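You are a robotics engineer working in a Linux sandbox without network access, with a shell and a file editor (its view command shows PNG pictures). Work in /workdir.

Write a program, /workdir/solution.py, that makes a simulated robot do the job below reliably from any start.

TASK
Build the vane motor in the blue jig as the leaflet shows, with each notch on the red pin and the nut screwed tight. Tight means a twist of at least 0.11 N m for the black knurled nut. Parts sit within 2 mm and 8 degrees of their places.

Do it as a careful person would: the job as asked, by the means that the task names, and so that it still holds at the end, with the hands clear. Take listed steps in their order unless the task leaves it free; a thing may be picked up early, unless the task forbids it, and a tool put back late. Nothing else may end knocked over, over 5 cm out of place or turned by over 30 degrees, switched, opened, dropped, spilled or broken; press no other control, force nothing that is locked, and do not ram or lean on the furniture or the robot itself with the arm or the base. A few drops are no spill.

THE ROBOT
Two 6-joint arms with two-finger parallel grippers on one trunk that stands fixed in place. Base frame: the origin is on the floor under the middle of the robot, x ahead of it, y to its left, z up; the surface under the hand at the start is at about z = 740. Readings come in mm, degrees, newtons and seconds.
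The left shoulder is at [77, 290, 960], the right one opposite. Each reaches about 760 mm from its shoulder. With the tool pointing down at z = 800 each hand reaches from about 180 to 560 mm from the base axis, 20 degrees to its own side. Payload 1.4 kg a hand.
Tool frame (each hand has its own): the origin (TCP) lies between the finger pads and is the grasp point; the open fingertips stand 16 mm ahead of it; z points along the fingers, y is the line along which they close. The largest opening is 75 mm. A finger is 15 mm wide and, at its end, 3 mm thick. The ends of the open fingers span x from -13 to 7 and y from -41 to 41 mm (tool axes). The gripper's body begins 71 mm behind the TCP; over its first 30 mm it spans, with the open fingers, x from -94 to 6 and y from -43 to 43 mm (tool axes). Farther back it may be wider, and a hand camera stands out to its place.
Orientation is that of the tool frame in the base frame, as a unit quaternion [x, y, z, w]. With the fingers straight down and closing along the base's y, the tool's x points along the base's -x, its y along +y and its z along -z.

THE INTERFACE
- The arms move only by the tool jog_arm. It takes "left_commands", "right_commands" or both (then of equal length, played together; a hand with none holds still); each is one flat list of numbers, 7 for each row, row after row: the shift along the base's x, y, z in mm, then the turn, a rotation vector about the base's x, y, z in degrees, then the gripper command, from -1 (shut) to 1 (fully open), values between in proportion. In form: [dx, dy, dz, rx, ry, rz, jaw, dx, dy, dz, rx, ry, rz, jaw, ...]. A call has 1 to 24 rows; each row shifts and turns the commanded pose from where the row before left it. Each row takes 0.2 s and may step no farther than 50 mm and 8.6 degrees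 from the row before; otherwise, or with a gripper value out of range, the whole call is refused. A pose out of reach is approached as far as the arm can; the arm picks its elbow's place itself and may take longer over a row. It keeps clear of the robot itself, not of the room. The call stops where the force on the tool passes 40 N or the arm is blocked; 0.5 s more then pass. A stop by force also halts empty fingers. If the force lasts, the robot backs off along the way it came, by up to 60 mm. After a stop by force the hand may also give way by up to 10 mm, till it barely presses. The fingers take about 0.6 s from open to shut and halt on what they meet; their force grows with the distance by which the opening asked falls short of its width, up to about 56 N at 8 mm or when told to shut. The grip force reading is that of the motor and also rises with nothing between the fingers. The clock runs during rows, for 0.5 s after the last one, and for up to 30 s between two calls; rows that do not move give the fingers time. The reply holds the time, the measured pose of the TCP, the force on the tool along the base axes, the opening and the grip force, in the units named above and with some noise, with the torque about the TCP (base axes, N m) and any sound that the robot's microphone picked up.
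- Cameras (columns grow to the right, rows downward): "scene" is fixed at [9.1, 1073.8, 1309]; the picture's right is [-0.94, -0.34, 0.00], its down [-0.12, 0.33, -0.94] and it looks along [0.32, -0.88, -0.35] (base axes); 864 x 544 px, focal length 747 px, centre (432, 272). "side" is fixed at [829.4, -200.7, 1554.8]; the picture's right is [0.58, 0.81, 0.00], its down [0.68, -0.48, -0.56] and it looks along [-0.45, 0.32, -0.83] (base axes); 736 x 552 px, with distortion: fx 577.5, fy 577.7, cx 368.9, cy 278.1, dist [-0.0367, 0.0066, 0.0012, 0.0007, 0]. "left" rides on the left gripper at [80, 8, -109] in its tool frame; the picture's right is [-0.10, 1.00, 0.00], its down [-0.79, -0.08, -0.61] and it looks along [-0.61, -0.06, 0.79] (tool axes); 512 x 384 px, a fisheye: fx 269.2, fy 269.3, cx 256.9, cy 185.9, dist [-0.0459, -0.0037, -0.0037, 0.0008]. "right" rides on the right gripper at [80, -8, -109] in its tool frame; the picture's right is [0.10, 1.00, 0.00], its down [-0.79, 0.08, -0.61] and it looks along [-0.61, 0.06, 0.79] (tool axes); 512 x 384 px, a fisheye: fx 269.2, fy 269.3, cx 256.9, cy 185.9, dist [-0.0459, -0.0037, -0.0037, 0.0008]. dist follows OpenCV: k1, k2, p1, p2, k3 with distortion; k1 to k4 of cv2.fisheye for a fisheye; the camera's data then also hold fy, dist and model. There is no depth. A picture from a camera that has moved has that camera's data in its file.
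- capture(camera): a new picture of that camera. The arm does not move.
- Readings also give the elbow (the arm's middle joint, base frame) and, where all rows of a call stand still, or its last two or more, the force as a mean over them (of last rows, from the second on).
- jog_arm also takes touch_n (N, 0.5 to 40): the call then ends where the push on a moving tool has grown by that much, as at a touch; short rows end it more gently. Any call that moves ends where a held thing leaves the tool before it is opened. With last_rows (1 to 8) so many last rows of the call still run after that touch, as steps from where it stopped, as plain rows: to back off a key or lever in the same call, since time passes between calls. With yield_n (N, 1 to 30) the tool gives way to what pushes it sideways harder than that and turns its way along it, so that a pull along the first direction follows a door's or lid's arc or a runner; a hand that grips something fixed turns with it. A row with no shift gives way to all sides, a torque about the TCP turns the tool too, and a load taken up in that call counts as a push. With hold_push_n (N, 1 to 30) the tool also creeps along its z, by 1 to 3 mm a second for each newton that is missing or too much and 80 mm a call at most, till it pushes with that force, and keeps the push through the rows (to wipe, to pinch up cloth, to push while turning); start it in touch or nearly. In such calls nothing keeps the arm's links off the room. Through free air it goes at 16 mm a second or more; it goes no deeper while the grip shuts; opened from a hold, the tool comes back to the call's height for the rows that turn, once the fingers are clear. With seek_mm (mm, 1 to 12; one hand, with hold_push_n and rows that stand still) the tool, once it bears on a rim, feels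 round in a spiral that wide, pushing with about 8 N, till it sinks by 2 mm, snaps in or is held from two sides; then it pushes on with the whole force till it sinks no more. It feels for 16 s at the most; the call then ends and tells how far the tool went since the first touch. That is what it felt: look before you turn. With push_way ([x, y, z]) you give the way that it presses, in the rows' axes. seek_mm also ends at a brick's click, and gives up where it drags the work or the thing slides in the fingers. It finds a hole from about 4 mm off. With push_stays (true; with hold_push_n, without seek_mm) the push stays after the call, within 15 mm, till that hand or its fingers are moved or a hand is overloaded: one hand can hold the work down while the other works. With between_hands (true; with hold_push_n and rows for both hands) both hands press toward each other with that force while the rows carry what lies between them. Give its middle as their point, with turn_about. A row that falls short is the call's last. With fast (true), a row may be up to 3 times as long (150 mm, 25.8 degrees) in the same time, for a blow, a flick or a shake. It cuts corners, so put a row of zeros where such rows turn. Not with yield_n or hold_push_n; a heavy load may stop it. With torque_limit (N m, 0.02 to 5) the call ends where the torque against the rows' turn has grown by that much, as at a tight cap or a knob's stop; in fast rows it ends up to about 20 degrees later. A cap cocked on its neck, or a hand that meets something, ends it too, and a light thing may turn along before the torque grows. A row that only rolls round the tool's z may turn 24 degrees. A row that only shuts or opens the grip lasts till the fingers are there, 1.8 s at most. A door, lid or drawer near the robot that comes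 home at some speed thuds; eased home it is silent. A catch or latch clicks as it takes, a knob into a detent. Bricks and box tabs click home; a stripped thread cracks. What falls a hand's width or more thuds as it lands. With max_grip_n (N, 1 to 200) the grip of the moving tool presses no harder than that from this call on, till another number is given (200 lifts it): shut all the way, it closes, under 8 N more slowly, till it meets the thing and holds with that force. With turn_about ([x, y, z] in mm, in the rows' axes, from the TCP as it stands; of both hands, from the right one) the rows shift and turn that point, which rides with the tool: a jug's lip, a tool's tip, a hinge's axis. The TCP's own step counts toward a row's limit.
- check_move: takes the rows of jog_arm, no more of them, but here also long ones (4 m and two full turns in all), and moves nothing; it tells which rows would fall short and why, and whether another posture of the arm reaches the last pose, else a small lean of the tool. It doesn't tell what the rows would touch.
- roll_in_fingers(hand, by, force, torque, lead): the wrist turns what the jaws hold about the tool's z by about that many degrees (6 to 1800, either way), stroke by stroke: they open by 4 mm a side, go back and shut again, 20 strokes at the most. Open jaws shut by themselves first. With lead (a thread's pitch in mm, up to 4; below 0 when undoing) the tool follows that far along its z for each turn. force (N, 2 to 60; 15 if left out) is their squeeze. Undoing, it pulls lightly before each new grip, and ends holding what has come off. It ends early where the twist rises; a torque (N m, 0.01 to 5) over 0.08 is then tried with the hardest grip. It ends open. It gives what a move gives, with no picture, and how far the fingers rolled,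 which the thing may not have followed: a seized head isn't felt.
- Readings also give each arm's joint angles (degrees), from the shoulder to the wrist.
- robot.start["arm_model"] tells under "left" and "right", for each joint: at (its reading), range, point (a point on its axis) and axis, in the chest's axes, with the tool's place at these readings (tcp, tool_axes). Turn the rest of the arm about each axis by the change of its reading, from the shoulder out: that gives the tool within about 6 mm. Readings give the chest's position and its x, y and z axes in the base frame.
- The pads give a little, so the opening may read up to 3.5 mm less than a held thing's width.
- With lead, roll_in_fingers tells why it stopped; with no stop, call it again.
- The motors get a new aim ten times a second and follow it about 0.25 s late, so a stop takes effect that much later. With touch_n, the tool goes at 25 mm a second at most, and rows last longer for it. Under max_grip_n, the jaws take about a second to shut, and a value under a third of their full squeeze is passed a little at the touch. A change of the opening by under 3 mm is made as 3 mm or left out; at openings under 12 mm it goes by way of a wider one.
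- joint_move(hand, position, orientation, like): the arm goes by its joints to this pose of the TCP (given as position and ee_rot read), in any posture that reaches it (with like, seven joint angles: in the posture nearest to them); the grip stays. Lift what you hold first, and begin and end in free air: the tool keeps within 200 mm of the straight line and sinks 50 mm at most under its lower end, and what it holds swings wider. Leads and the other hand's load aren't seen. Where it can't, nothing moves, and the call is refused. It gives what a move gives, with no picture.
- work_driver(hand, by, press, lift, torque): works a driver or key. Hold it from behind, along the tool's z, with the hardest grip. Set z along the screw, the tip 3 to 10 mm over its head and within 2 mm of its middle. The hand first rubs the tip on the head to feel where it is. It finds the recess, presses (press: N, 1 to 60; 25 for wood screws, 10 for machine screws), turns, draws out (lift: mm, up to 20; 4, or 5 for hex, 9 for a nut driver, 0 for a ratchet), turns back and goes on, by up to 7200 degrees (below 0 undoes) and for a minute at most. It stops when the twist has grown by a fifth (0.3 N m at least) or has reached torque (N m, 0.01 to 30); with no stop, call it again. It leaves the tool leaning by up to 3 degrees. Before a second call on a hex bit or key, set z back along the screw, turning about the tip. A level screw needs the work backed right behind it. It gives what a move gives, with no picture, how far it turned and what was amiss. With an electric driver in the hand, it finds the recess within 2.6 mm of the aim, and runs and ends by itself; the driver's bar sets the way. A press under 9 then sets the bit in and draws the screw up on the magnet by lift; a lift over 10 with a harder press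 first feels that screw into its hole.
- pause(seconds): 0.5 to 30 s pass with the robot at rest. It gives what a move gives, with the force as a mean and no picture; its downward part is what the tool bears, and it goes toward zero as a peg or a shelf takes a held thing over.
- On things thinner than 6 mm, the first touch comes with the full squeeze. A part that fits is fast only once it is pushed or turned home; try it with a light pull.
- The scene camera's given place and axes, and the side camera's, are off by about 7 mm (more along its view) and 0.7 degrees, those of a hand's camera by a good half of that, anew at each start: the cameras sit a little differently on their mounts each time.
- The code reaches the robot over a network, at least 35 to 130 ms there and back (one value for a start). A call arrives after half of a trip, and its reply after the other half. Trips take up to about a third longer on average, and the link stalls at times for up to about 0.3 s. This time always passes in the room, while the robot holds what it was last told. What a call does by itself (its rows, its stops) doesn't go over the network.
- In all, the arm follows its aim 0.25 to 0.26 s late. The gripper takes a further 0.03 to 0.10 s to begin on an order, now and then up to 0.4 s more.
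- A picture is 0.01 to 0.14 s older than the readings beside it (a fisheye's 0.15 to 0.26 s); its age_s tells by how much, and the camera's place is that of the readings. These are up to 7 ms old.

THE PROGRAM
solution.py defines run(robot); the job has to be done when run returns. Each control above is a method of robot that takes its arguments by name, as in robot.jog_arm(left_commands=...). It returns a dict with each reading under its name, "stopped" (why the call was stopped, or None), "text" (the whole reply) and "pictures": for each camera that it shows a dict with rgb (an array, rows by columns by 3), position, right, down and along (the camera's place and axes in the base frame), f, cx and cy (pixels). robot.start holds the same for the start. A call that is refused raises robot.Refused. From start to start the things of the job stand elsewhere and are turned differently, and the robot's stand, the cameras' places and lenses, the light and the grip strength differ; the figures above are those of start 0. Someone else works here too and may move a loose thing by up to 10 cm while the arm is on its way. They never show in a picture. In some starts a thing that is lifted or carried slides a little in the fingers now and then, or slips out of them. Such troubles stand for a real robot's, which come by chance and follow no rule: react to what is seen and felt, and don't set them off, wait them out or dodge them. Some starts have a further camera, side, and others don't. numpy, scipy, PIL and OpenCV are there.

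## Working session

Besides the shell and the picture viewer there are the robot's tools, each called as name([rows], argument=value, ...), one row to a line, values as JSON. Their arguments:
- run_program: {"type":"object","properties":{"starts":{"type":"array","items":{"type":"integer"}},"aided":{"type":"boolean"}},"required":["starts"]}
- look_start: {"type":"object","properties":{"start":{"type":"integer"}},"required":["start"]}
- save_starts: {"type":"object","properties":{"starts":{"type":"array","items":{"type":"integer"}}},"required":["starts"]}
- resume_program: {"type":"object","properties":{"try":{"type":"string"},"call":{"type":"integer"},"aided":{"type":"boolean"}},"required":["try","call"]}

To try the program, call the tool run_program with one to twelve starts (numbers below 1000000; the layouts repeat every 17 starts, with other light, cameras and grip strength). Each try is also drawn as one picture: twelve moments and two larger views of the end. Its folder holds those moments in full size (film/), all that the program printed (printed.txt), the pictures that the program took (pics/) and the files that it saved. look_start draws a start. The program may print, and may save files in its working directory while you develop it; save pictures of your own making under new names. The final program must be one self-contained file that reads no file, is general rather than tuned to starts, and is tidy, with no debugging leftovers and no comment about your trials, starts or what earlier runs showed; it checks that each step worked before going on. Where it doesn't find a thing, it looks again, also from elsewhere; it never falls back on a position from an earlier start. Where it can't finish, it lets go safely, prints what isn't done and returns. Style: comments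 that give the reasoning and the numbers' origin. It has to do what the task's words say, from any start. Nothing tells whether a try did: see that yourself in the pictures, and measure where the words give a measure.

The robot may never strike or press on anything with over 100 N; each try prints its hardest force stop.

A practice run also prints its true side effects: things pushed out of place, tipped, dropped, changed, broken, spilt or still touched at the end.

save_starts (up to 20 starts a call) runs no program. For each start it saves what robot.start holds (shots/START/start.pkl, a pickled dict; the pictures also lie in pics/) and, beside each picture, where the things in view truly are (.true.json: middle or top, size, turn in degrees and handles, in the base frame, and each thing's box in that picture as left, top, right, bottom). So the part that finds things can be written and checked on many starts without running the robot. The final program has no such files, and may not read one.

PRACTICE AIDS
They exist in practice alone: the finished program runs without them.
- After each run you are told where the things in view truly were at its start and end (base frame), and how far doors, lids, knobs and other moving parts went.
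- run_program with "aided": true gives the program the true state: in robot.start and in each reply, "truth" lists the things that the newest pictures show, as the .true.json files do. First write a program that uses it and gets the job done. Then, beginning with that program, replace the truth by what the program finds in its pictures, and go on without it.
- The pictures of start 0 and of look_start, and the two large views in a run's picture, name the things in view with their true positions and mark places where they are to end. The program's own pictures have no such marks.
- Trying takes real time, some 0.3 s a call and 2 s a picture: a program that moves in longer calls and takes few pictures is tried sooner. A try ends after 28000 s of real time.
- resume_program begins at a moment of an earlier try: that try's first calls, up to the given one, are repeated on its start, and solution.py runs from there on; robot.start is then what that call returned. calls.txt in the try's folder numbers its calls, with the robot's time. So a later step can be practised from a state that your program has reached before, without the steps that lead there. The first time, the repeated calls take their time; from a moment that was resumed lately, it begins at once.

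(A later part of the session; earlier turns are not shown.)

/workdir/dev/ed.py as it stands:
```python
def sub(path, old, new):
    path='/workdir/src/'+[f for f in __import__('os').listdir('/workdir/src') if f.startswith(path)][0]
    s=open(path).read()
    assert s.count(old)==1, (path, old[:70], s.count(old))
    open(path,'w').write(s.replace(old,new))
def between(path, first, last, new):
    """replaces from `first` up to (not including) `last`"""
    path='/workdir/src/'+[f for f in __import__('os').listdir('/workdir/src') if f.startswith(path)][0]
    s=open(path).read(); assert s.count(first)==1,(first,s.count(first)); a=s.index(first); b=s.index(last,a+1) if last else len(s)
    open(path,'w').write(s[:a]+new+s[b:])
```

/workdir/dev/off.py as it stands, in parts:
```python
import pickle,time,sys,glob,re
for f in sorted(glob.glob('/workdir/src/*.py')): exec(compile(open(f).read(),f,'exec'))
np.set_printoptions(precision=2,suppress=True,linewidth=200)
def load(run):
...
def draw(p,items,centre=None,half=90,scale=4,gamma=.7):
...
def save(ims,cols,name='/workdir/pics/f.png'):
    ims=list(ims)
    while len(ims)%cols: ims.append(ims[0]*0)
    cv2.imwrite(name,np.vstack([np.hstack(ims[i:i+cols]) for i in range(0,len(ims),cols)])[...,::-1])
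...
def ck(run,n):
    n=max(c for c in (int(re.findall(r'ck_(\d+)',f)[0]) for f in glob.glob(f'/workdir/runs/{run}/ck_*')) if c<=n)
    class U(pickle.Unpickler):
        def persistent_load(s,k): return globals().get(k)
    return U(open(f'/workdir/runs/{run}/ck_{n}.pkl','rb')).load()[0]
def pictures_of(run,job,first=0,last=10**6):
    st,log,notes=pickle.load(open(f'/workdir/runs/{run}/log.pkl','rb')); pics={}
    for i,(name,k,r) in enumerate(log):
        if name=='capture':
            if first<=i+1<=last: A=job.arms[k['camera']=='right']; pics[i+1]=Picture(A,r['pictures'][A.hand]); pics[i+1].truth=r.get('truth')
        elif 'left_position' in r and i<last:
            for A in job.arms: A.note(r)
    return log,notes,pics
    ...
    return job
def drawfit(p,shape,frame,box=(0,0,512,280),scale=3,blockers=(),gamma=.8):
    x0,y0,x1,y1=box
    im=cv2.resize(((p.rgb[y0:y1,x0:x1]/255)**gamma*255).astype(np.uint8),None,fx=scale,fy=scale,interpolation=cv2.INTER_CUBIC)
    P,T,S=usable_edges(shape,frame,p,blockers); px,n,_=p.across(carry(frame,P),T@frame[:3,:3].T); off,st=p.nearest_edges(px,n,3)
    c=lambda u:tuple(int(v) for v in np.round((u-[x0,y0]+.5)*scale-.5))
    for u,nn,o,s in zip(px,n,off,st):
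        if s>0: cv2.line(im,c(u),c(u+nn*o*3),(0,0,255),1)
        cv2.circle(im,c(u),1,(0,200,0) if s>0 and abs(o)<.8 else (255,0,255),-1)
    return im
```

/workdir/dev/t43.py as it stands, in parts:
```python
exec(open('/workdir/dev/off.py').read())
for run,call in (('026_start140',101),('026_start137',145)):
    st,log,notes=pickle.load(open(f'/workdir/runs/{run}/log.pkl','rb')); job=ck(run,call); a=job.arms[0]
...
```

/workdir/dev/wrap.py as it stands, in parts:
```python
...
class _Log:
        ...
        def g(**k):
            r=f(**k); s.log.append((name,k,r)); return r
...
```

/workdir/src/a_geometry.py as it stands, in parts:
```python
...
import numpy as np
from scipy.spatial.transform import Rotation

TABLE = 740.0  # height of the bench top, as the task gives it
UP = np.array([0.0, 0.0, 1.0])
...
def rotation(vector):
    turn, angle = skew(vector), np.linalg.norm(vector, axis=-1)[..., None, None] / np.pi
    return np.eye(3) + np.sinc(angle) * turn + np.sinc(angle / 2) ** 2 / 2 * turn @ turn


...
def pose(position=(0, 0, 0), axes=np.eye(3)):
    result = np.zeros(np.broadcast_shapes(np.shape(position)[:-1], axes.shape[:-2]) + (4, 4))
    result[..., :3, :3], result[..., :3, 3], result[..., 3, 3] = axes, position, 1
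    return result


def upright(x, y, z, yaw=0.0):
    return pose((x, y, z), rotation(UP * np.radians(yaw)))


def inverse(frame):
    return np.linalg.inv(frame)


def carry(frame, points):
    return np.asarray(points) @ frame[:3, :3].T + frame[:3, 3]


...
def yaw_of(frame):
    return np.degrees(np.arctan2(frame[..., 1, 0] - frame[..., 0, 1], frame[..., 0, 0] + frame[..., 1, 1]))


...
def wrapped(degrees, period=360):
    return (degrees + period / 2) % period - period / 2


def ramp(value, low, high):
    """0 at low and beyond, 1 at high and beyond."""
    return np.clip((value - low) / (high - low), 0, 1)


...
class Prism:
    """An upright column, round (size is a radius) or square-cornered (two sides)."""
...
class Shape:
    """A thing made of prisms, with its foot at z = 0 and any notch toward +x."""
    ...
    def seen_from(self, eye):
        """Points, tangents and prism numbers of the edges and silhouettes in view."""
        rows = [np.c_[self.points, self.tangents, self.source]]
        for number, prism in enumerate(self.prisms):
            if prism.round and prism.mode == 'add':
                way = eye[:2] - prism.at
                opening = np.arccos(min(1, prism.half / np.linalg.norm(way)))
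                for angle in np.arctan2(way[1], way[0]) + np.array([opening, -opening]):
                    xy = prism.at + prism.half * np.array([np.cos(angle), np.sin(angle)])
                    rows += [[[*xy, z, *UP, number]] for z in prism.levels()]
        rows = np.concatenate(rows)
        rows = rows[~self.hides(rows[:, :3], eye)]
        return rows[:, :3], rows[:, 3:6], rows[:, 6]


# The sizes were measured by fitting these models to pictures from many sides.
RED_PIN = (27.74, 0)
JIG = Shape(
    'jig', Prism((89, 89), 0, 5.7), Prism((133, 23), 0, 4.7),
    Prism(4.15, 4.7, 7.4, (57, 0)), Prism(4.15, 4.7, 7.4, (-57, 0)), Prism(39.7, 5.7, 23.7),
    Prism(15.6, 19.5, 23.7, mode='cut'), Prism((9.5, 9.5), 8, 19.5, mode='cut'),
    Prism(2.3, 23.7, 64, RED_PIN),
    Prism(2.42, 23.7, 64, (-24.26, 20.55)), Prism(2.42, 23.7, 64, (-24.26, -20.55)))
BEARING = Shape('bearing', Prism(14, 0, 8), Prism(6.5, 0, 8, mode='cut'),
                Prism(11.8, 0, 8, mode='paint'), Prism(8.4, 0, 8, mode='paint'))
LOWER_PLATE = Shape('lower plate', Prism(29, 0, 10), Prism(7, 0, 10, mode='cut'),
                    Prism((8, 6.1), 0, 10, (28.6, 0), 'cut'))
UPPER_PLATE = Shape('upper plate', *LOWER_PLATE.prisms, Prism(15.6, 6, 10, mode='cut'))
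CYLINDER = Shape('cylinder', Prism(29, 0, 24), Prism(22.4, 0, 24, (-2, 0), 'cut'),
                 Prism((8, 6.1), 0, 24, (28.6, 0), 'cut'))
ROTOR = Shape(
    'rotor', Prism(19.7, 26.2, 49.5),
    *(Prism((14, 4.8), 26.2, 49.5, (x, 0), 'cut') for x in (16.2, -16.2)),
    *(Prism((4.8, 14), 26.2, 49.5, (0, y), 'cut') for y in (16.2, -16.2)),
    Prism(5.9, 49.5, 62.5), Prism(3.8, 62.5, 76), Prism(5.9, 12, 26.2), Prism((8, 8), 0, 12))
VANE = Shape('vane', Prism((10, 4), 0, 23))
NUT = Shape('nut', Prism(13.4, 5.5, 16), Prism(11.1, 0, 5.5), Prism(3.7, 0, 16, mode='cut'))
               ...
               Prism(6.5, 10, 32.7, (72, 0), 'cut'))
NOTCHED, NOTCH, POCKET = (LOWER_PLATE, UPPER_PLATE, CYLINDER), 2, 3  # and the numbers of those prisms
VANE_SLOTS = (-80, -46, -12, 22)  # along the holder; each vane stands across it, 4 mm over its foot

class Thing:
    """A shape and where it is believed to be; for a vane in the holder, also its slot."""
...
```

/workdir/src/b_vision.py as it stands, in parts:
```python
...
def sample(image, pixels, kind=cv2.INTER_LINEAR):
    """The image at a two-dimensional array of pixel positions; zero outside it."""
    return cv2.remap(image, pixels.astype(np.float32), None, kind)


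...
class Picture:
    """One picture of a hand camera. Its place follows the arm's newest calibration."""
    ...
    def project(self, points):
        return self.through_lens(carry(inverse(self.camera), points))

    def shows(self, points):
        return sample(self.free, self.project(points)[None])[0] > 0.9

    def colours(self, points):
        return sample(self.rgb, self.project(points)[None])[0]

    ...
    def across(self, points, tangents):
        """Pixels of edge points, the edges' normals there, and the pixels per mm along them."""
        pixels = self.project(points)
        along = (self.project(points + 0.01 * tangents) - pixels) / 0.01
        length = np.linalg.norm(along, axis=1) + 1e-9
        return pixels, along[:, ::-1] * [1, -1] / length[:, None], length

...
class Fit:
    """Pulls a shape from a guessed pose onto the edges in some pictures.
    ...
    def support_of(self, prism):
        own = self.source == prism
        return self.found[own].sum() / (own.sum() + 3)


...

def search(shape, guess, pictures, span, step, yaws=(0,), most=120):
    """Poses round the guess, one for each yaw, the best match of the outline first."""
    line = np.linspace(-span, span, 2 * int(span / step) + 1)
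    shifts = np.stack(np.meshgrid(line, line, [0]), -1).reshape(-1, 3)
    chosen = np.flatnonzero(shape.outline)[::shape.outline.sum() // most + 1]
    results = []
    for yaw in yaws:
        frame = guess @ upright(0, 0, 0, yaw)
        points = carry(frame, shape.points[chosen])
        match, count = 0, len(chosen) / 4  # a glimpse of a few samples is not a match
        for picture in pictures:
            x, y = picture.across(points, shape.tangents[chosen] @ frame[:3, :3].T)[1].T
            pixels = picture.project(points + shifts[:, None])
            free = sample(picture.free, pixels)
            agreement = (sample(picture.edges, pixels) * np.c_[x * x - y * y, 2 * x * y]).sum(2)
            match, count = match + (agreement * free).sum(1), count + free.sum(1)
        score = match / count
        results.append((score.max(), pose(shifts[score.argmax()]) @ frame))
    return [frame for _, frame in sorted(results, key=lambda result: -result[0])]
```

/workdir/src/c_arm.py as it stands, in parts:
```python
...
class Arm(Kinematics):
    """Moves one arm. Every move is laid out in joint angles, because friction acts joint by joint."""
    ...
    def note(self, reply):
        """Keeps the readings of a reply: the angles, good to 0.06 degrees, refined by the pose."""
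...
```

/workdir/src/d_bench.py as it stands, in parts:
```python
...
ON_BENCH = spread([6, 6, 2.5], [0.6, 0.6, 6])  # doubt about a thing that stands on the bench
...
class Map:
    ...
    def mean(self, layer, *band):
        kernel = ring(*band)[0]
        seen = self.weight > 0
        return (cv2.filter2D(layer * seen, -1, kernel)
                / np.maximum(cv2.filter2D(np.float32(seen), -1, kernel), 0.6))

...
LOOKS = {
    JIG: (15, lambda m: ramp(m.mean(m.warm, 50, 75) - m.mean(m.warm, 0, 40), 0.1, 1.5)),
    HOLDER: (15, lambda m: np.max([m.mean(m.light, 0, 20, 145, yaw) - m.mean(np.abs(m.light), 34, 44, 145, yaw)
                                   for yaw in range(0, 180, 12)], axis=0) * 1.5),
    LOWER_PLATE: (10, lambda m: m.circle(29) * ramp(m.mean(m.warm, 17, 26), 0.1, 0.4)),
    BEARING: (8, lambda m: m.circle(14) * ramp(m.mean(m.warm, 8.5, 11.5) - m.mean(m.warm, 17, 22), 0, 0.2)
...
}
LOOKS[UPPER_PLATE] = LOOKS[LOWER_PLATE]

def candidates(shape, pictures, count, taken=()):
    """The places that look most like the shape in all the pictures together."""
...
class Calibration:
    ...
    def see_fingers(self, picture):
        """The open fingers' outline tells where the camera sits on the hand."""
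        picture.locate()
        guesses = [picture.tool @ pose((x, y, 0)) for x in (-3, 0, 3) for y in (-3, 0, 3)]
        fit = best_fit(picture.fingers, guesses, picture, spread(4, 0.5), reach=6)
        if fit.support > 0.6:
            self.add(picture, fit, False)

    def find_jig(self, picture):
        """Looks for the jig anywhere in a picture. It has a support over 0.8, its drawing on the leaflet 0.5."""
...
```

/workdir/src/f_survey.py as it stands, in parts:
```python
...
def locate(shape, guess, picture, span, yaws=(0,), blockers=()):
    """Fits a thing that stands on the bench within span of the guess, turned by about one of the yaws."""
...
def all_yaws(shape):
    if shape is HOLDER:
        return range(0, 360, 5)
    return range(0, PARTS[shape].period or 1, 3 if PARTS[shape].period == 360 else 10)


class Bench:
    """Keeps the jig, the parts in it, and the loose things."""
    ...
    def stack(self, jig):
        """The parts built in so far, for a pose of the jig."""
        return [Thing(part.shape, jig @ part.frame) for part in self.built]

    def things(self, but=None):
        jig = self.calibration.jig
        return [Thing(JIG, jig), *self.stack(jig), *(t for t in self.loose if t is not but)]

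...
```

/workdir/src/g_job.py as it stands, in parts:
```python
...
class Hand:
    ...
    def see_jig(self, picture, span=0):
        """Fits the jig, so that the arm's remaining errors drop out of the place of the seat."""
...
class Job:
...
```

View /workdir/pics/f.png

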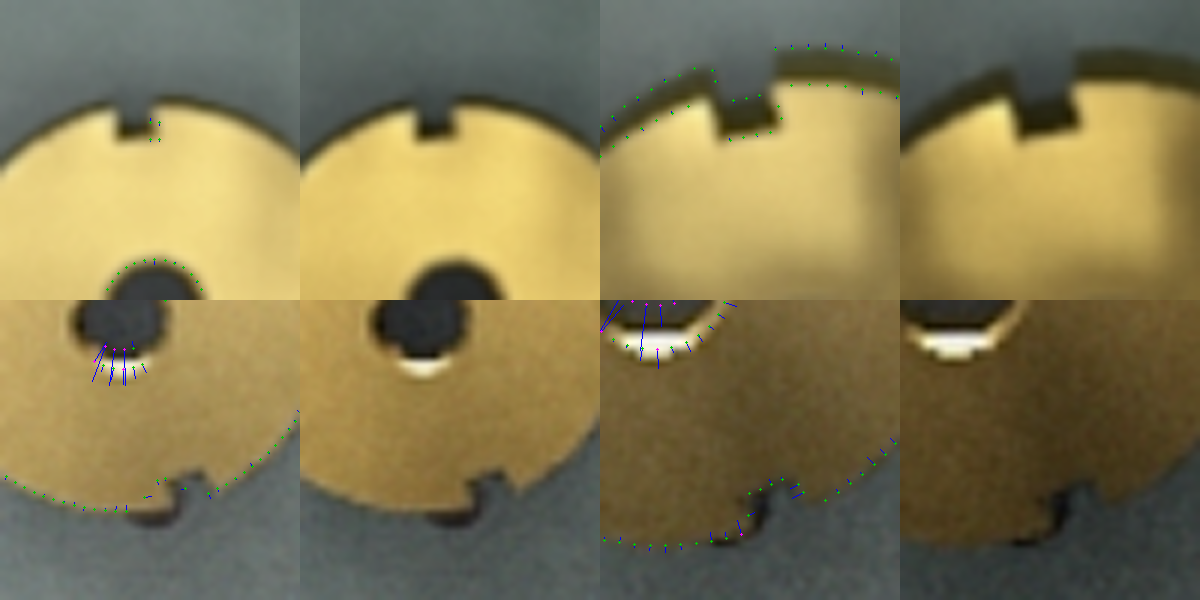

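```bash
cd /workdir && cat > dev/t31.py <<'E'
"""collects notch test cases"""
exec(open('/workdir/dev/off.py').read())
cases=[]
for run in [r.split('/')[-1] for a in ('026','028','029','030') for r in sorted(glob.glob('/workdir/runs/'+a+'*'))]:
    T=open(f'/workdir/runs/{run}/trace.txt').read()
    st,log,notes=pickle.load(open(f'/workdir/runs/{run}/log.pkl','rb'))
    for name,c0 in re.findall(r'== (lower plate|upper plate|cylinder) call (\d+)',T):
        c0=int(c0); shape={'l':LOWER_PLATE,'u':UPPER_PLATE,'c':CYLINDER}[name[0]]
        try: job=ck(run,c0)
        except Exception as e: print(run,e); continue
        th=[t for t in job.bench.loose if t.shape is shape][0]; n=0
        for i in range(c0,min(len(log),c0+24)):
            nm,k,r=log[i]
            if nm!='capture':
                for A in job.arms: A.note(r)
                continue
            if log[i-1][0]=='pause': continue
            A=job.arms[k['camera']=='right']; p=Picture(A,r['pictures'][A.hand]); n+=1
            tr=[t for t in r.get('truth') or [] if ('cylinder' in t['name'] if shape is CYLINDER else 'plate' in t['name'] and (t['tilt']>90)==(shape is LOWER_PLATE))]
            if not tr or n>3 or tr[0]['centre'][2]>757: break
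            fit=locate(shape,th.frame,p,16,(0,),job.bench.things(th))
            if fit.support<0.55: break
            cases.append(dict(run=run,call=i+1,shape=shape.name,frame=fit.frame,before=yaw_of(th.frame),truth=tr[0]['yaw']+180+yaw_of(job.bench.calibration.jig)-90,n=n,
              old=yaw_of(locate(shape,th.frame,p,16,all_yaws(shape),job.bench.things(th)).frame),rgb=p.rgb.astype(np.uint8),free=p.free.astype(np.uint8),camera=p.camera,lens={k:v for k,v in p.lens.items() if k!='rgb'}))
pickle.dump(cases,open('/workdir/dev/notch.pkl','wb')); print(len(cases))
E
time python3 dev/t31.py
```

```text
246
real	2m32.461s
user	2m30.165s
sys	0m1.824s
```

```bash
cd /workdir && cat > dev/t32.py <<'E'
exec(open('/workdir/dev/off.py').read())
cases=pickle.load(open('/workdir/dev/notch.pkl','rb'))
def pic(c):
    p=Picture.__new__(Picture); p.rgb=c['rgb'].astype(np.float32); p.free=c['free'].astype(np.float32); p.camera=c['camera']; p.lens=c['lens']; return p
SH={s.name:s for s in NOTCHED}
def notch(shape,frame,picture,sat=0.25,ref=(22,23),rad=(25.7,26.6,27.5),flank=12):
    angles=np.radians(np.arange(0,360,.5))
    points=[carry(frame,np.c_[r*np.cos(angles),r*np.sin(angles),0*angles+shape.high[2]]) for r in ref+rad]
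    col=np.log(np.array([picture.colours(q) for q in points])+10); seen=np.all([picture.shows(q) for q in points],0)
    d=np.linalg.norm(col[len(ref):]-col[:len(ref)].mean(0),axis=2).mean(0)
    d=d/(d+sat)
    sm=lambda v,n:sum(np.roll(v,k) for k in range(-n,n+1))/(2*n+1)
    inside=sm(d,12); out=sm(d,flank//2); s=inside-(np.roll(out,13+flank//2)+np.roll(out,-13-flank//2))/2
    s=sm(s,2)*(sm(seen*1.,20)>.99)
    return s.argmax()/2,s.max()
def ev(**k):
    R={}
    for c in cases:
        a,q=notch(SH[c['shape']],c['frame'],c['p'],**k); R.setdefault((c['shape'][0] if c['shape'][0]=='c' else 'p',min(c['n'],2)),[]).append((wrapped(yaw_of(c['frame'])+a-c['truth']),q,wrapped(c['old']-c['truth']),wrapped(c['before']-c['truth'])))
    return {k:np.array(v) for k,v in sorted(R.items())}
for c in cases: c['p']=pic(c)
if __name__=='__main__':
    P=lambda e:'med %.1f p50 %.1f p90 %.1f >3: %d >12: %d'%(np.median(e),*np.percentile(abs(e),[50,90]),(abs(e)>3).sum(),(abs(e)>12).sum())
    R=ev()
    for k,v in R.items(): print(k,len(v),'OLD',P(v[:,2]),'| BEFORE',P(v[:,3]))
    for kw in ({},dict(sat=.1),dict(sat=.6),dict(sat=2),dict(flank=6),dict(flank=20)):
        print(kw)
        for k,v in ev(**kw).items(): print('  ',k,P(v[:,0]),'q',np.percentile(v[:,1],[5,50]),'bad q',v[abs(v[:,0])>12,1])
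E
python3 dev/t32.py
```

```text
('c', 1) 19 OLD med 0.2 p50 0.5 p90 2.2 >3: 1 >12: 0 | BEFORE med -0.3 p50 1.3 p90 6.1 >3: 4 >12: 0
('c', 2) 38 OLD med -0.1 p50 0.4 p90 1.1 >3: 0 >12: 0 | BEFORE med -0.4 p50 1.3 p90 6.7 >3: 8 >12: 0
('p', 1) 66 OLD med -0.3 p50 0.7 p90 3.9 >3: 8 >12: 0 | BEFORE med -0.1 p50 0.9 p90 6.6 >3: 17 >12: 5
('p', 2) 123 OLD med -0.0 p50 0.4 p90 1.4 >3: 9 >12: 6 | BEFORE med -0.2 p50 1.0 p90 6.6 >3: 32 >12: 10
{}
   ('c', 1) med -0.4 p50 0.6 p90 2.5 >3: 2 >12: 1 q [0.17 0.51] bad q [0.12]
   ('c', 2) med -0.4 p50 0.6 p90 3.8 >3: 5 >12: 3 q [0.14 0.41] bad q [0.09 0.14 0.17]
   ('p', 1) med -0.0 p50 0.4 p90 0.8 >3: 0 >12: 0 q [0.32 0.47] bad q []
   ('p', 2) med -0.0 p50 0.4 p90 0.9 >3: 3 >12: 3 q [0.29 0.43] bad q [0.06 0.11 0.29]
{'sat': 0.1}
   ('c', 1) med -0.4 p50 0.6 p90 2.5 >3: 2 >12: 1 q [0.21 0.45] bad q [0.15]
   ('c', 2) med -0.4 p50 1.0 p90 9.0 >3: 6 >12: 4 q [0.17 0.36] bad q [0.12 0.13 0.18 0.2 ]
   ('p', 1) med -0.0 p50 0.4 p90 0.9 >3: 0 >12: 0 q [0.28 0.38] bad q []
   ('p', 2) med -0.1 p50 0.5 p90 1.3 >3: 9 >12: 8 q [0.23 0.35] bad q [0.2  0.3  0.09 0.31 0.35 0.1  0.23 0.26]
{'sat': 0.6}
   ('c', 1) med -0.4 p50 0.6 p90 2.5 >3: 2 >12: 1 q [0.11 0.46] bad q [0.08]
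   ('c', 2) med -0.2 p50 0.6 p90 13.5 >3: 6 >12: 4 q [0.1  0.39] bad q [0.08 0.11 0.15 0.11]
   ('p', 1) med -0.0 p50 0.3 p90 0.7 >3: 0 >12: 0 q [0.27 0.44] bad q []
   ('p', 2) med -0.0 p50 0.3 p90 0.9 >3: 3 >12: 3 q [0.24 0.42] bad q [0.04 0.1  0.24]
{'sat': 2}
   ('c', 1) med -0.4 p50 0.6 p90 2.5 >3: 2 >12: 1 q [0.04 0.26] bad q [0.04]
   ('c', 2) med -0.1 p50 0.6 p90 104.8 >3: 6 >12: 5 q [0.05 0.22] bad q [0.07 0.07 0.05 0.12 0.04]
   ('p', 1) med -0.1 p50 0.3 p90 0.8 >3: 0 >12: 0 q [0.14 0.29] bad q []
   ('p', 2) med -0.0 p50 0.3 p90 0.9 >3: 2 >12: 2 q [0.12 0.27] bad q [0.01 0.06]
{'flank': 6}
   ('c', 1) med -0.3 p50 0.7 p90 2.9 >3: 2 >12: 1 q [0.15 0.42] bad q [0.12]
   ('c', 2) med -0.4 p50 0.8 p90 8.7 >3: 6 >12: 4 q [0.13 0.37] bad q [0.1  0.07 0.14 0.16]
   ('p', 1) med -0.0 p50 0.4 p90 1.0 >3: 0 >12: 0 q [0.23 0.38] bad q []
   ('p', 2) med -0.0 p50 0.5 p90 1.0 >3: 3 >12: 3 q [0.23 0.36] bad q [0.07 0.09 0.25]
{'flank': 20}
   ('c', 1) med -0.2 p50 0.6 p90 2.5 >3: 2 >12: 1 q [0.18 0.54] bad q [0.12]
   ('c', 2) med -0.3 p50 0.5 p90 3.3 >3: 5 >12: 2 q [0.16 0.45] bad q [0.08 0.18]
   ('p', 1) med -0.1 p50 0.3 p90 0.7 >3: 0 >12: 0 q [0.37 0.51] bad q []
   ('p', 2) med -0.0 p50 0.4 p90 0.9 >3: 2 >12: 2 q [0.33 0.48] bad q [0.07 0.12]
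```

```bash
cd /workdir && cat > dev/t33.py <<'E'
exec(open('/workdir/dev/off.py').read())
ims=[]; cases=[]
for run,c0 in (('030_start182',76),('026_start137',85),('029_start174',14)):
    st,log,notes=pickle.load(open(f'/workdir/runs/{run}/log.pkl','rb'))
    try: job=ck(run,len(log))
    except Exception as e:
        class R: start=st
        job=Job.__new__(Job); job.arms=[Arm(R,h) for h in('left','right')]; job.bench=Bench(job.arms); cal=job.bench.calibration
        log,notes,pics=pictures_of(run,job)
        for p in pics.values(): cal.see_fingers(p) if p.arm.opening>70 and len(cal.sightings)<40 else 0
        for p in pics.values():
            if cal.jig is None: cal.jig=cal.find_jig(p)
        for p in pics.values(): cal.see_jig(p)
        job.bench.take_stock=None
    log,notes,pics=pictures_of(run,job,c0)
    off=job.bench.calibration.jig[:3,3]-np.r_[np.round(job.bench.calibration.jig[:2,3]/50)*50,740]; print(run,off,len(pics))
    L=[]
    for c,p in pics.items():
        t=[t for t in p.truth or [] if 'rotor' in t['name'] and t['tilt']>60]
        if not t: continue
        x=np.array(t[0]['centre'])+off
        if p.shows(x[None])[0]: L.append((np.linalg.norm(p.camera[:3,3]-x),c,x,t[0]))
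    L.sort(key=lambda l:l[0]); print([(round(l[0]),l[1]) for l in L],L[0][3])
    for d,c,x,t in L[:4]:
        h=int(14000/d); im=cv2.resize(draw(pics[c],[],x,h,4),(300,300),interpolation=cv2.INTER_AREA); cv2.putText(im,'%d d%d'%(c,d),(5,20),0,.6,(255,255,0),2); ims.append(im)
    pickle.dump((job,pics,L[0][2],L[0][3]),open(f'/tmp/lying_{run}.pkl','wb'))
save(ims,4)
E
sed -i 's/^def drawfit/class _L:\n    log=[]; notes=[]; base=0\nLOG=_L\ndef drawfit/' dev/off.py; python3 dev/t33.py 2>&1 | grep -v '   cal' | cut -c1-600
```

```text
030_start182 [-4.08  8.44  0.  ] 27
[(212, 79), (212, 81), (212, 83), (234, 88), (250, 90), (254, 99), (256, 122), (268, 106), (302, 97), (310, 126), (315, 120), (318, 104), (330, 95), (330, 93), (369, 133), (395, 102), (434, 117), (438, 135), (466, 115), (503, 113), (558, 111)] {'name': 'slotted rotor', 'centre': [430.0, -216.0, 760.0], 'size': [40.0, 40.0, 76.0], 'yaw': -46.0, 'tilt': 90, 'foot_top_z': [732.0, 788.0]}
026_start137 [5.4  7.43 0.  ] 24
[(233, 114), (236, 95), (242, 102), (248, 90), (262, 88), (293, 122), (305, 124), (305, 132), (312, 92), (323, 120), (329, 128), (331, 100), (334, 118), (363, 108), (397, 98), (434, 141), (496, 130), (503, 110)] {'name': 'slotted rotor', 'centre': [554.0, -98.0, 760.0], 'size': [40.0, 40.0, 76.0], 'yaw': 16.0, 'tilt': 90, 'foot_top_z': [732.0, 788.0]}
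029_start174 [-18.41   7.57   0.  ] 30
[(248, 51), (270, 32), (272, 70), (274, 49), (293, 17), (296, 55), (308, 36), (308, 34), (310, 72), (310, 74), (351, 62), (378, 76), (379, 38), (423, 26), (482, 22), (501, 20)] {'name': 'slotted rotor', 'centre': [253.0, 196.0, 760.0], 'size': [40.0, 40.0, 76.0], 'yaw': -8.0, 'tilt': 90, 'foot_top_z': [732.0, 788.0]}
```

View /workdir/pics/f.png

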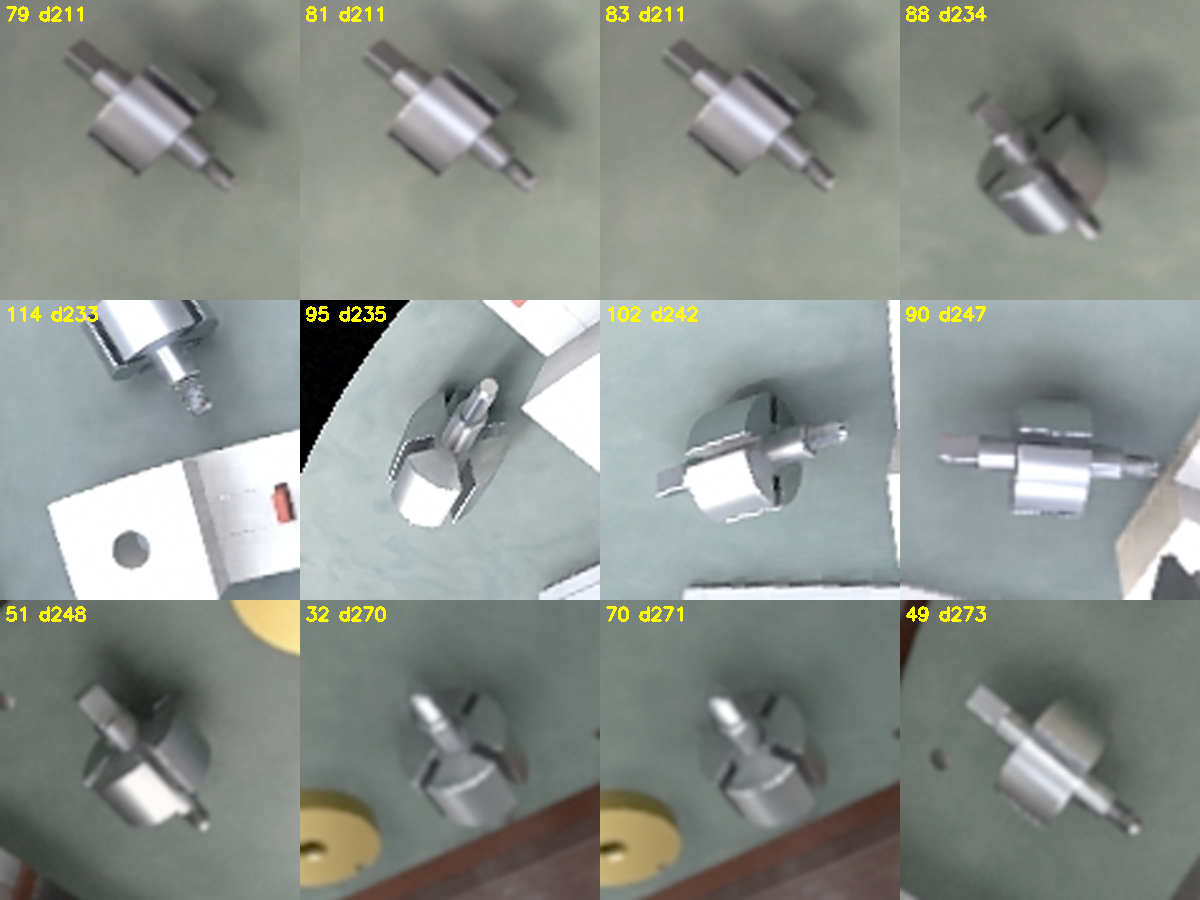

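```bash
cd /workdir && python3 - <<'E'
exec(open('dev/ed.py').read())
# --- geometry
sub('a',"""        return rows[:, :3], rows[:, 3:6], rows[:, 6]


# The sizes""","""        return rows[:, :3], rows[:, 3:6], rows[:, 6]

    def profile(self, eye):
        \"\"\"Points and tangents of the edges by which the shape is sought.\"\"\"
        return self.points[self.outline], self.tangents[self.outline]


class Fallen(Shape):
    \"\"\"A shape that lies on its side. posture: the upright model's frame. prisms: its rough bulk.\"\"\"

    def __init__(self, standing, posture, *prisms):
        super().__init__(standing.name, *prisms)
        self.standing, self.posture = standing, posture

    def seen_from(self, eye):
        points, tangents, source = self.standing.seen_from(carry(inverse(self.posture), eye))
        return carry(self.posture, points), tangents @ self.posture[:3, :3].T, source

    def profile(self, eye):
        return self.seen_from(eye)[:2]


# The sizes""")
sub('a',"""VANE = Shape('vane'""","""# A toppled rotor rests between two of its slots; its thread points toward +x.
FALLEN = Fallen(ROTOR, pose(UP * 19.7, rotation([0, np.pi / 2, 0])) @ upright(0, 0, -37.85, 45),
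                Prism((23.3, 39.4), 0, 39.4), Prism((76, 12), 14, 26))
VANE = Shape('vane'""")
sub('a',"""NOTCHED, NOTCH, POCKET = (LOWER_PLATE, UPPER_PLATE, CYLINDER), 2, 3  # and the numbers of those prisms
""","""PLATES = (LOWER_PLATE, UPPER_PLATE)
NOTCH, POCKET = 2, 3  # the numbers of those prisms
""")
# --- vision
between('b',"def search(","\n\n\n","""def search(shape, guess, picture, span, step, yaws=(0,), most=120):
    \"\"\"Poses round the guess, one for each yaw, the best match of the outline first.\"\"\"
    line = np.linspace(-span, span, 2 * int(span / step) + 1)
    shifts = np.stack(np.meshgrid(line, line, [0]), -1).reshape(-1, 3)
    results = []
    for yaw in yaws:
        frame = guess @ upright(0, 0, 0, yaw)
        points, tangents = (rows[::len(rows) // most + 1]
                            for rows in shape.profile(carry(inverse(frame), picture.camera[:3, 3])))
        points = carry(frame, points)
        x, y = picture.across(points, tangents @ frame[:3, :3].T)[1].T
        pixels = picture.project(points + shifts[:, None])
        free = sample(picture.free, pixels)
        agreement = (sample(picture.edges, pixels) * np.c_[x * x - y * y, 2 * x * y]).sum(2)
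        score = (agreement * free).sum(1) / (free.sum(1) + len(points) / 4)  # a glimpse is not a match
        results.append((score.max(), pose(shifts[score.argmax()]) @ frame))
    return [frame for _, frame in sorted(results, key=lambda result: -result[0])]


def find_notch(frame, picture):
    \"\"\"By how many degrees a plate's notch lies off its +x, and how plain it is (0.3 and up when in view).

    The notch has too few edge samples for a fit, but over its 13 degrees the colour at the
    rim differs from that of the face just inside.
    \"\"\"
    angles = np.arange(-180, 180, 0.5)
    circle = np.c_[np.cos(np.radians(angles)), np.sin(np.radians(angles)), 0 * angles]
    rings = [carry(frame, radius * circle + 10 * UP) for radius in (22, 23, 25.7, 26.6, 27.5)]
    colours = np.log([picture.colours(points) + 10 for points in rings])
    change = np.linalg.norm(colours[2:] - colours[:2].mean(0), axis=2).mean(0)
    change /= change + 0.3
    plain = 1.6 * (uniform_filter1d(change, 25, mode='wrap') - uniform_filter1d(change, 67, mode='wrap'))
    hidden = uniform_filter1d(1.0 * ~picture.shows(rings[-1]), 41, mode='wrap') > 0.01
    plain = uniform_filter1d(plain, 5, mode='wrap') * ~hidden
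    return angles[plain.argmax()], plain.max()""")
sub('a',"from scipy.spatial","from scipy.ndimage import uniform_filter1d\nfrom scipy.spatial")
import re,glob
for f in glob.glob('src/*.py'):
    s=open(f).read(); s2=re.sub(r'(search\([^()\[\]]*?, )\[picture\]',r'\1picture',s)
    open(f,'w').write(s2)
sub('d',"LOOKS[UPPER_PLATE] = LOOKS[LOWER_PLATE]","LOOKS[UPPER_PLATE] = LOOKS[LOWER_PLATE]")
E
grep -n 'search(' src/*.py | cut -c1-170; cat > dev/t34.py <<'E'
exec(open('/workdir/dev/off.py').read())
D={run:pickle.load(open(f'/tmp/lying_{run}.pkl','rb')) for run in ('030_start182','026_start137','029_start174')}
for run,(job,pics,x,t) in D.items():
    print(run,x,t['yaw']); 
    for c,p in pics.items():
        d=np.linalg.norm(p.camera[:3,3]-x)
        if d>340 or not p.shows(x[None])[0]: continue
        t0=time.time(); G=search(FALLEN,upright(x[0]+3,x[1]-4,TABLE),p,10,d/130,range(0,360,10))
        fits=[Fit(FALLEN,g,[p],ON_BENCH) for g in G[:3]]; f=max(fits,key=lambda f:f.support); g=Fit(FALLEN,f.frame@upright(0,0,0,180),[p],ON_BENCH)
        ends=lambda f:(f.support_of(6)+f.support_of(8))/2
        print(c,round(d),[round(yaw_of(g)) for g in G[:4]],'fit',f.count,'%.2f ends %.2f'%(f.support,ends(f)),round(yaw_of(f.frame)),(f.frame[:3,3]-x+[0,0,20]).round(),'| flipped %.2f ends %.2f'%(g.support,ends(g)),'t %.1f'%(time.time()-t0))
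E
python3 dev/t34.py
```

```text
src/b_vision.py:172:def search(shape, guess, picture, span, step, yaws=(0,), most=120):
src/d_bench.py:153:            found = search(JIG, place, picture, 15, 2.5, range(0, 180, 5))[:2]
src/d_bench.py:166:            fit = best_fit(JIG, search(JIG, self.jig, picture, span, 2.5, yaws)[:2], picture, spread(15, 3), reach=6)
src/f_survey.py:27:    guesses = search(shape, guess, picture, span, step, yaws[::15] if shape in NOTCHED else yaws)
src/f_survey.py:33:                for guess in search(shape, fit.frame, picture, 2, 1, yaws, 400)[:5]]
src/g_job.py:58:            fit = best_fit(self.shape, search(self.shape, guess, picture, 4, 0.8) + [guess], picture,
src/g_job.py:143:        guesses = [self.jig] + (search(JIG, self.jig, picture, span, 1.5) if span else [])Traceback (most recent call last):
  File "/workdir/dev/t34.py", line 2, in <module>
    D={run:pickle.load(open(f'/tmp/lying_{run}.pkl','rb')) for run in ('030_start182','026_start137','029_start174')}
           ~~~~~~~~~~~^^^^^^^^^^^^^^^^^^^^^^^^^^^^^^^^^^^^
AttributeError: Can't get attribute 'R' on <module '__main__' from '/workdir/dev/t34.py'>
```

```bash
cd /workdir && sed -i '1a class R: pass' dev/t34.py && python3 dev/t34.py
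```

```text
030_start182 [ 425.92 -207.56  760.  ] -46.0
79 212 [-40, 50, 140, -130] fit 162 0.78 ends 0.81 46 [10. -1.  0.] | flipped 0.61 ends 0.57 t 0.4
81 212 [-40, -30, 140, -50] fit 178 0.30 ends 0.15 -35 [ 13. -13.  -1.] | flipped 0.25 ends 0.09 t 0.4
83 212 [-40, -30, 140, -130] fit 180 0.30 ends 0.14 -35 [ 13. -13.  -0.] | flipped 0.28 ends 0.09 t 0.4
88 234 [40, -140, -130, 50] fit 174 0.77 ends 0.57 45 [11. -1. -0.] | flipped 0.76 ends 0.48 t 0.4
90 250 [-130, -50, 50, -140] fit 141 0.69 ends 0.56 -134 [10. -3. -1.] | flipped 0.59 ends 0.60 t 0.4
93 330 [-130, 50, -140, -120] fit 132 0.81 ends 0.70 -136 [ 6. -8.  0.] | flipped 0.81 ends 0.60 t 0.4
95 330 [-130, 50, -120, -140] fit 141 0.82 ends 0.67 -135 [ 6. -7.  1.] | flipped 0.83 ends 0.60 t 0.4
97 302 [-140, 40, -130, 50] fit 327 0.73 ends 0.74 -135 [  7. -10.  -1.] | flipped 0.70 ends 0.73 t 0.4
99 254 [-140, 50, 40, -130] fit 139 0.51 ends 0.65 49 [ 6. -5.  1.] | flipped 0.75 ends 0.62 t 0.4
104 318 [60, -140, -120, -30] fit 318 0.59 ends 0.59 -135 [12. -3. -0.] | flipped 0.60 ends 0.71 t 0.4
106 268 [40, 130, -40, -50] fit 249 0.70 ends 0.48 46 [11. -5. -0.] | flipped 0.65 ends 0.43 t 0.4
120 315 [50, 40, -140, -130] fit 349 0.68 ends 0.77 46 [10.  0. -0.] | flipped 0.61 ends 0.63 t 0.4
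122 256 [-130, 50, -140, 40] fit 144 0.79 ends 0.74 -135 [10. -2. -0.] | flipped 0.76 ends 0.68 t 0.4
126 310 [60, -130, 50, -120] fit 170 0.46 ends 0.16 58 [ 8.  3. -0.] | flipped 0.52 ends 0.52 t 0.4
026_start137 [559.4  -90.57 760.  ] 16.0
88 262 [100, 110, -70, -80] fit 161 0.75 ends 0.67 106 [ 3.  3. -0.] | flipped 0.72 ends 0.60 t 0.3
90 248 [-70, 110, -80, 120] fit 131 0.74 ends 0.73 107 [ 4.  1. -3.] | flipped 0.66 ends 0.62 t 0.3
92 312 [110, 100, -80, -70] fit 330 0.65 ends 0.61 106 [ 4. -3. -2.] | flipped 0.64 ends 0.56 t 0.3
95 236 [-80, 100, 110, -70] fit 155 0.76 ends 0.66 -77 [ 2. -3. -1.] | flipped 0.72 ends 0.32 t 0.3
100 331 [100, -80, 110, -70] fit 310 0.66 ends 0.35 -78 [ 2. -3. -0.] | flipped 0.72 ends 0.38 t 0.3
102 242 [-70, -80, 110, 100] fit 158 0.76 ends 0.66 -74 [ 2. -2.  0.] | flipped 0.73 ends 0.66 t 0.3
114 233 [20, -150, 30, -70] fit 115 0.62 ends 0.07 34 [-4. -3. -1.] | flipped 0.62 ends 0.06 t 0.2
118 334 [-170, 10, 90, 110] fit 128 0.61 ends 0.15 -176 [  8. -12.  -0.] | flipped 0.60 ends 0.17 t 0.2
120 323 [-80, 100, -90, 40] fit 265 0.67 ends 0.43 -88 [ 0. -9. -2.] | flipped 0.66 ends 0.38 t 0.3
122 293 [-70, -80, 110, -90] fit 288 0.83 ends 0.84 -74 [ 7. -3. -2.] | flipped 0.79 ends 0.84 t 0.3
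124 305 [-70, 110, -80, 100] fit 225 0.74 ends 0.32 -79 [ 4. -0. -2.] | flipped 0.70 ends 0.28 t 0.2
128 329 [-80, 110, -160, 20] fit 314 0.71 ends 0.72 -79 [ 2. -3.  1.] | flipped 0.71 ends 0.75 t 0.3
132 305 [110, 100, -90, -80] fit 292 0.77 ends 0.32 109 [ 4. -1. -0.] | flipped 0.77 ends 0.27 t 0.3
029_start174 [234.59 203.57 760.  ] -8.0
17 293 [80, -100, 90, -90] fit 347 0.69 ends 0.69 -96 [-4. -2. -2.] | flipped 0.67 ends 0.67 t 0.3
32 270 [-100, 80, 70, 90] fit 140 0.71 ends 0.33 -98 [-3.  3.  2.] | flipped 0.80 ends 0.32 t 0.3
34 308 [-100, 80, -110, -90] fit 344 0.67 ends 0.68 84 [-2. -0.  0.] | flipped 0.62 ends 0.64 t 0.4
36 308 [-100, 80, -110, 90] fit 341 0.63 ends 0.61 -96 [-3.  1. -1.] | flipped 0.64 ends 0.70 t 0.4
49 274 [-100, 80, -90, 90] fit 141 0.56 ends 0.29 -97 [-4. -2.  0.] | flipped 0.57 ends 0.38 t 0.3
51 248 [-100, 80, -110, 70] fit 159 0.80 ends 0.83 -97 [-5. -2.  0.] | flipped 0.78 ends 0.82 t 0.4
55 296 [80, -100, 90, -90] fit 347 0.65 ends 0.62 -95 [-4. -2. -2.] | flipped 0.62 ends 0.50 t 0.4
70 272 [-100, 80, 90, -110] fit 142 0.82 ends 0.25 82 [-3.  2.  2.] | flipped 0.84 ends 0.34 t 0.4
72 310 [80, -100, 90, -90] fit 339 0.64 ends 0.73 84 [-3.  0. -1.] | flipped 0.63 ends 0.66 t 0.4
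74 310 [80, -100, 90, -90] fit 341 0.62 ends 0.74 -96 [-4. -0. -1.] | flipped 0.61 ends 0.75 t 0.4
```

```bash
cd /workdir && cat > dev/t35.py <<'E'
class R: pass
exec(open('/workdir/dev/off.py').read())
D={run:pickle.load(open(f'/tmp/lying_{run}.pkl','rb')) for run in ('030_start182','026_start137','029_start174')}
def bar(m,layer,w=4,L=64,a=11,b=17): return np.max([m.mean(layer,0,w,L,yaw)-m.mean(layer,a,b,L,yaw) for yaw in range(0,180,15)],axis=0)
surround=lambda m:ramp(m.mean(m.bare,32,48),.15,.4)
grey=lambda m:ramp(np.abs(m.mean(m.warm,0,15)),.6,.3)
E_=lambda m:np.linalg.norm(m.edges,axis=2)
opts={'bar light':lambda m:bar(m,np.clip(m.light,-.3,.8))*grey(m)*surround(m)*1.5,
 'bar edges':lambda m:bar(m,E_(m),7,64,13,19)*grey(m)*surround(m)*2,
 'edges':lambda m:m.mean(E_(m),0,22)*grey(m)*surround(m)*1.5,
 'bar abs':lambda m:bar(m,ramp(np.abs(m.light),.1,.4))*grey(m)*surround(m)}
for run,(job,pics,x,t) in D.items():
    b=job.bench; P=list(pics.values())
    if b.loose and len(b.loose)>7: others=[o for o in b.things() if o.shape.name!='rotor' and o.slot is None]
    else: others=[Thing(JIG,b.calibration.jig)]+b.loose
    print(run,x,len(others))
    near=[p for p in P if np.linalg.norm(p.camera[:3,3]-x)<300 and p.shows(x[None])[0]][-3:]
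    for n,f in opts.items():
        LOOKS[FALLEN]=(22,f)
        for S in (near,P[::2]):
            t0=time.time(); print('  ',n,len(S),[('%.2f'%s,round(np.linalg.norm(pl[:2,3]-x[:2]))) for s,pl in candidates(FALLEN,S,4,others)],'%.1f'%(time.time()-t0))
E
python3 dev/t35.py
```

```text
030_start182 [ 425.92 -207.56  760.  ] 8
   bar light 3 [('0.58', 282), ('0.57', 202), ('0.50', 194), ('0.49', 291)] 2.5
   bar light 14 [('0.61', 279), ('0.57', 451), ('0.51', 282), ('0.51', 306)] 10.6
   bar edges 3 [('1.07', 105), ('1.02', 115), ('0.91', 164), ('0.90', 187)] 2.3
   bar edges 14 [('0.99', 211), ('0.93', 244), ('0.84', 137), ('0.84', 315)] 9.9
   edges 3 [('1.15', 16), ('1.07', 123), ('1.03', 216), ('1.00', 220)] 0.5
   edges 14 [('1.21', 15), ('1.05', 221), ('1.00', 223), ('0.98', 216)] 1.7
   bar abs 3 [('0.52', 107), ('0.44', 20), ('0.43', 110), ('0.42', 192)] 1.8
   bar abs 14 [('0.47', 20), ('0.43', 275), ('0.43', 469), ('0.41', 343)] 7.7
026_start137 [559.4  -90.57 760.  ] 8
   bar light 3 [('0.62', 94), ('0.47', 16), ('0.46', 198), ('0.42', 101)] 1.8
   bar light 12 [('0.56', 91), ('0.54', 211), ('0.48', 88), ('0.47', 110)] 7.4
   bar edges 3 [('0.90', 108), ('0.67', 151), ('0.65', 127), ('0.61', 12)] 2.6
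   bar edges 12 [('0.73', 163), ('0.71', 138), ('0.68', 200), ('0.66', 284)] 8.9
   edges 3 [('1.16', 12), ('1.07', 260), ('1.04', 134), ('1.03', 93)] 0.5
   edges 12 [('1.23', 14), ('1.09', 185), ('1.07', 91), ('1.07', 276)] 1.5
   bar abs 3 [('0.45', 270), ('0.43', 0), ('0.41', 269), ('0.35', 124)] 1.9
   bar abs 12 [('0.41', 7), ('0.38', 273), ('0.38', 67), ('0.36', 101)] 7.1
029_start174 [234.59 203.57 760.  ] 1
   bar light 3 [('0.60', 229), ('0.53', 199), ('0.50', 129), ('0.50', 4)] 1.7
   bar light 15 [('0.70', 202), ('0.65', 232), ('0.57', 2), ('0.55', 288)] 9.8
   bar edges 3 [('0.83', 300), ('0.71', 187), ('0.66', 190), ('0.66', 81)] 2.3
   bar edges 15 [('0.87', 119), ('0.85', 140), ('0.78', 256), ('0.77', 300)] 9.4
   edges 3 [('1.13', 4), ('1.09', 251), ('0.92', 246), ('0.88', 84)] 0.5
   edges 15 [('1.18', 3), ('1.17', 257), ('1.11', 242), ('1.04', 215)] 1.7
   bar abs 3 [('0.46', 250), ('0.38', 171), ('0.38', 122), ('0.36', 18)] 1.7
   bar abs 15 [('0.59', 122), ('0.41', 311), ('0.41', 228), ('0.39', 201)] 7.8
```

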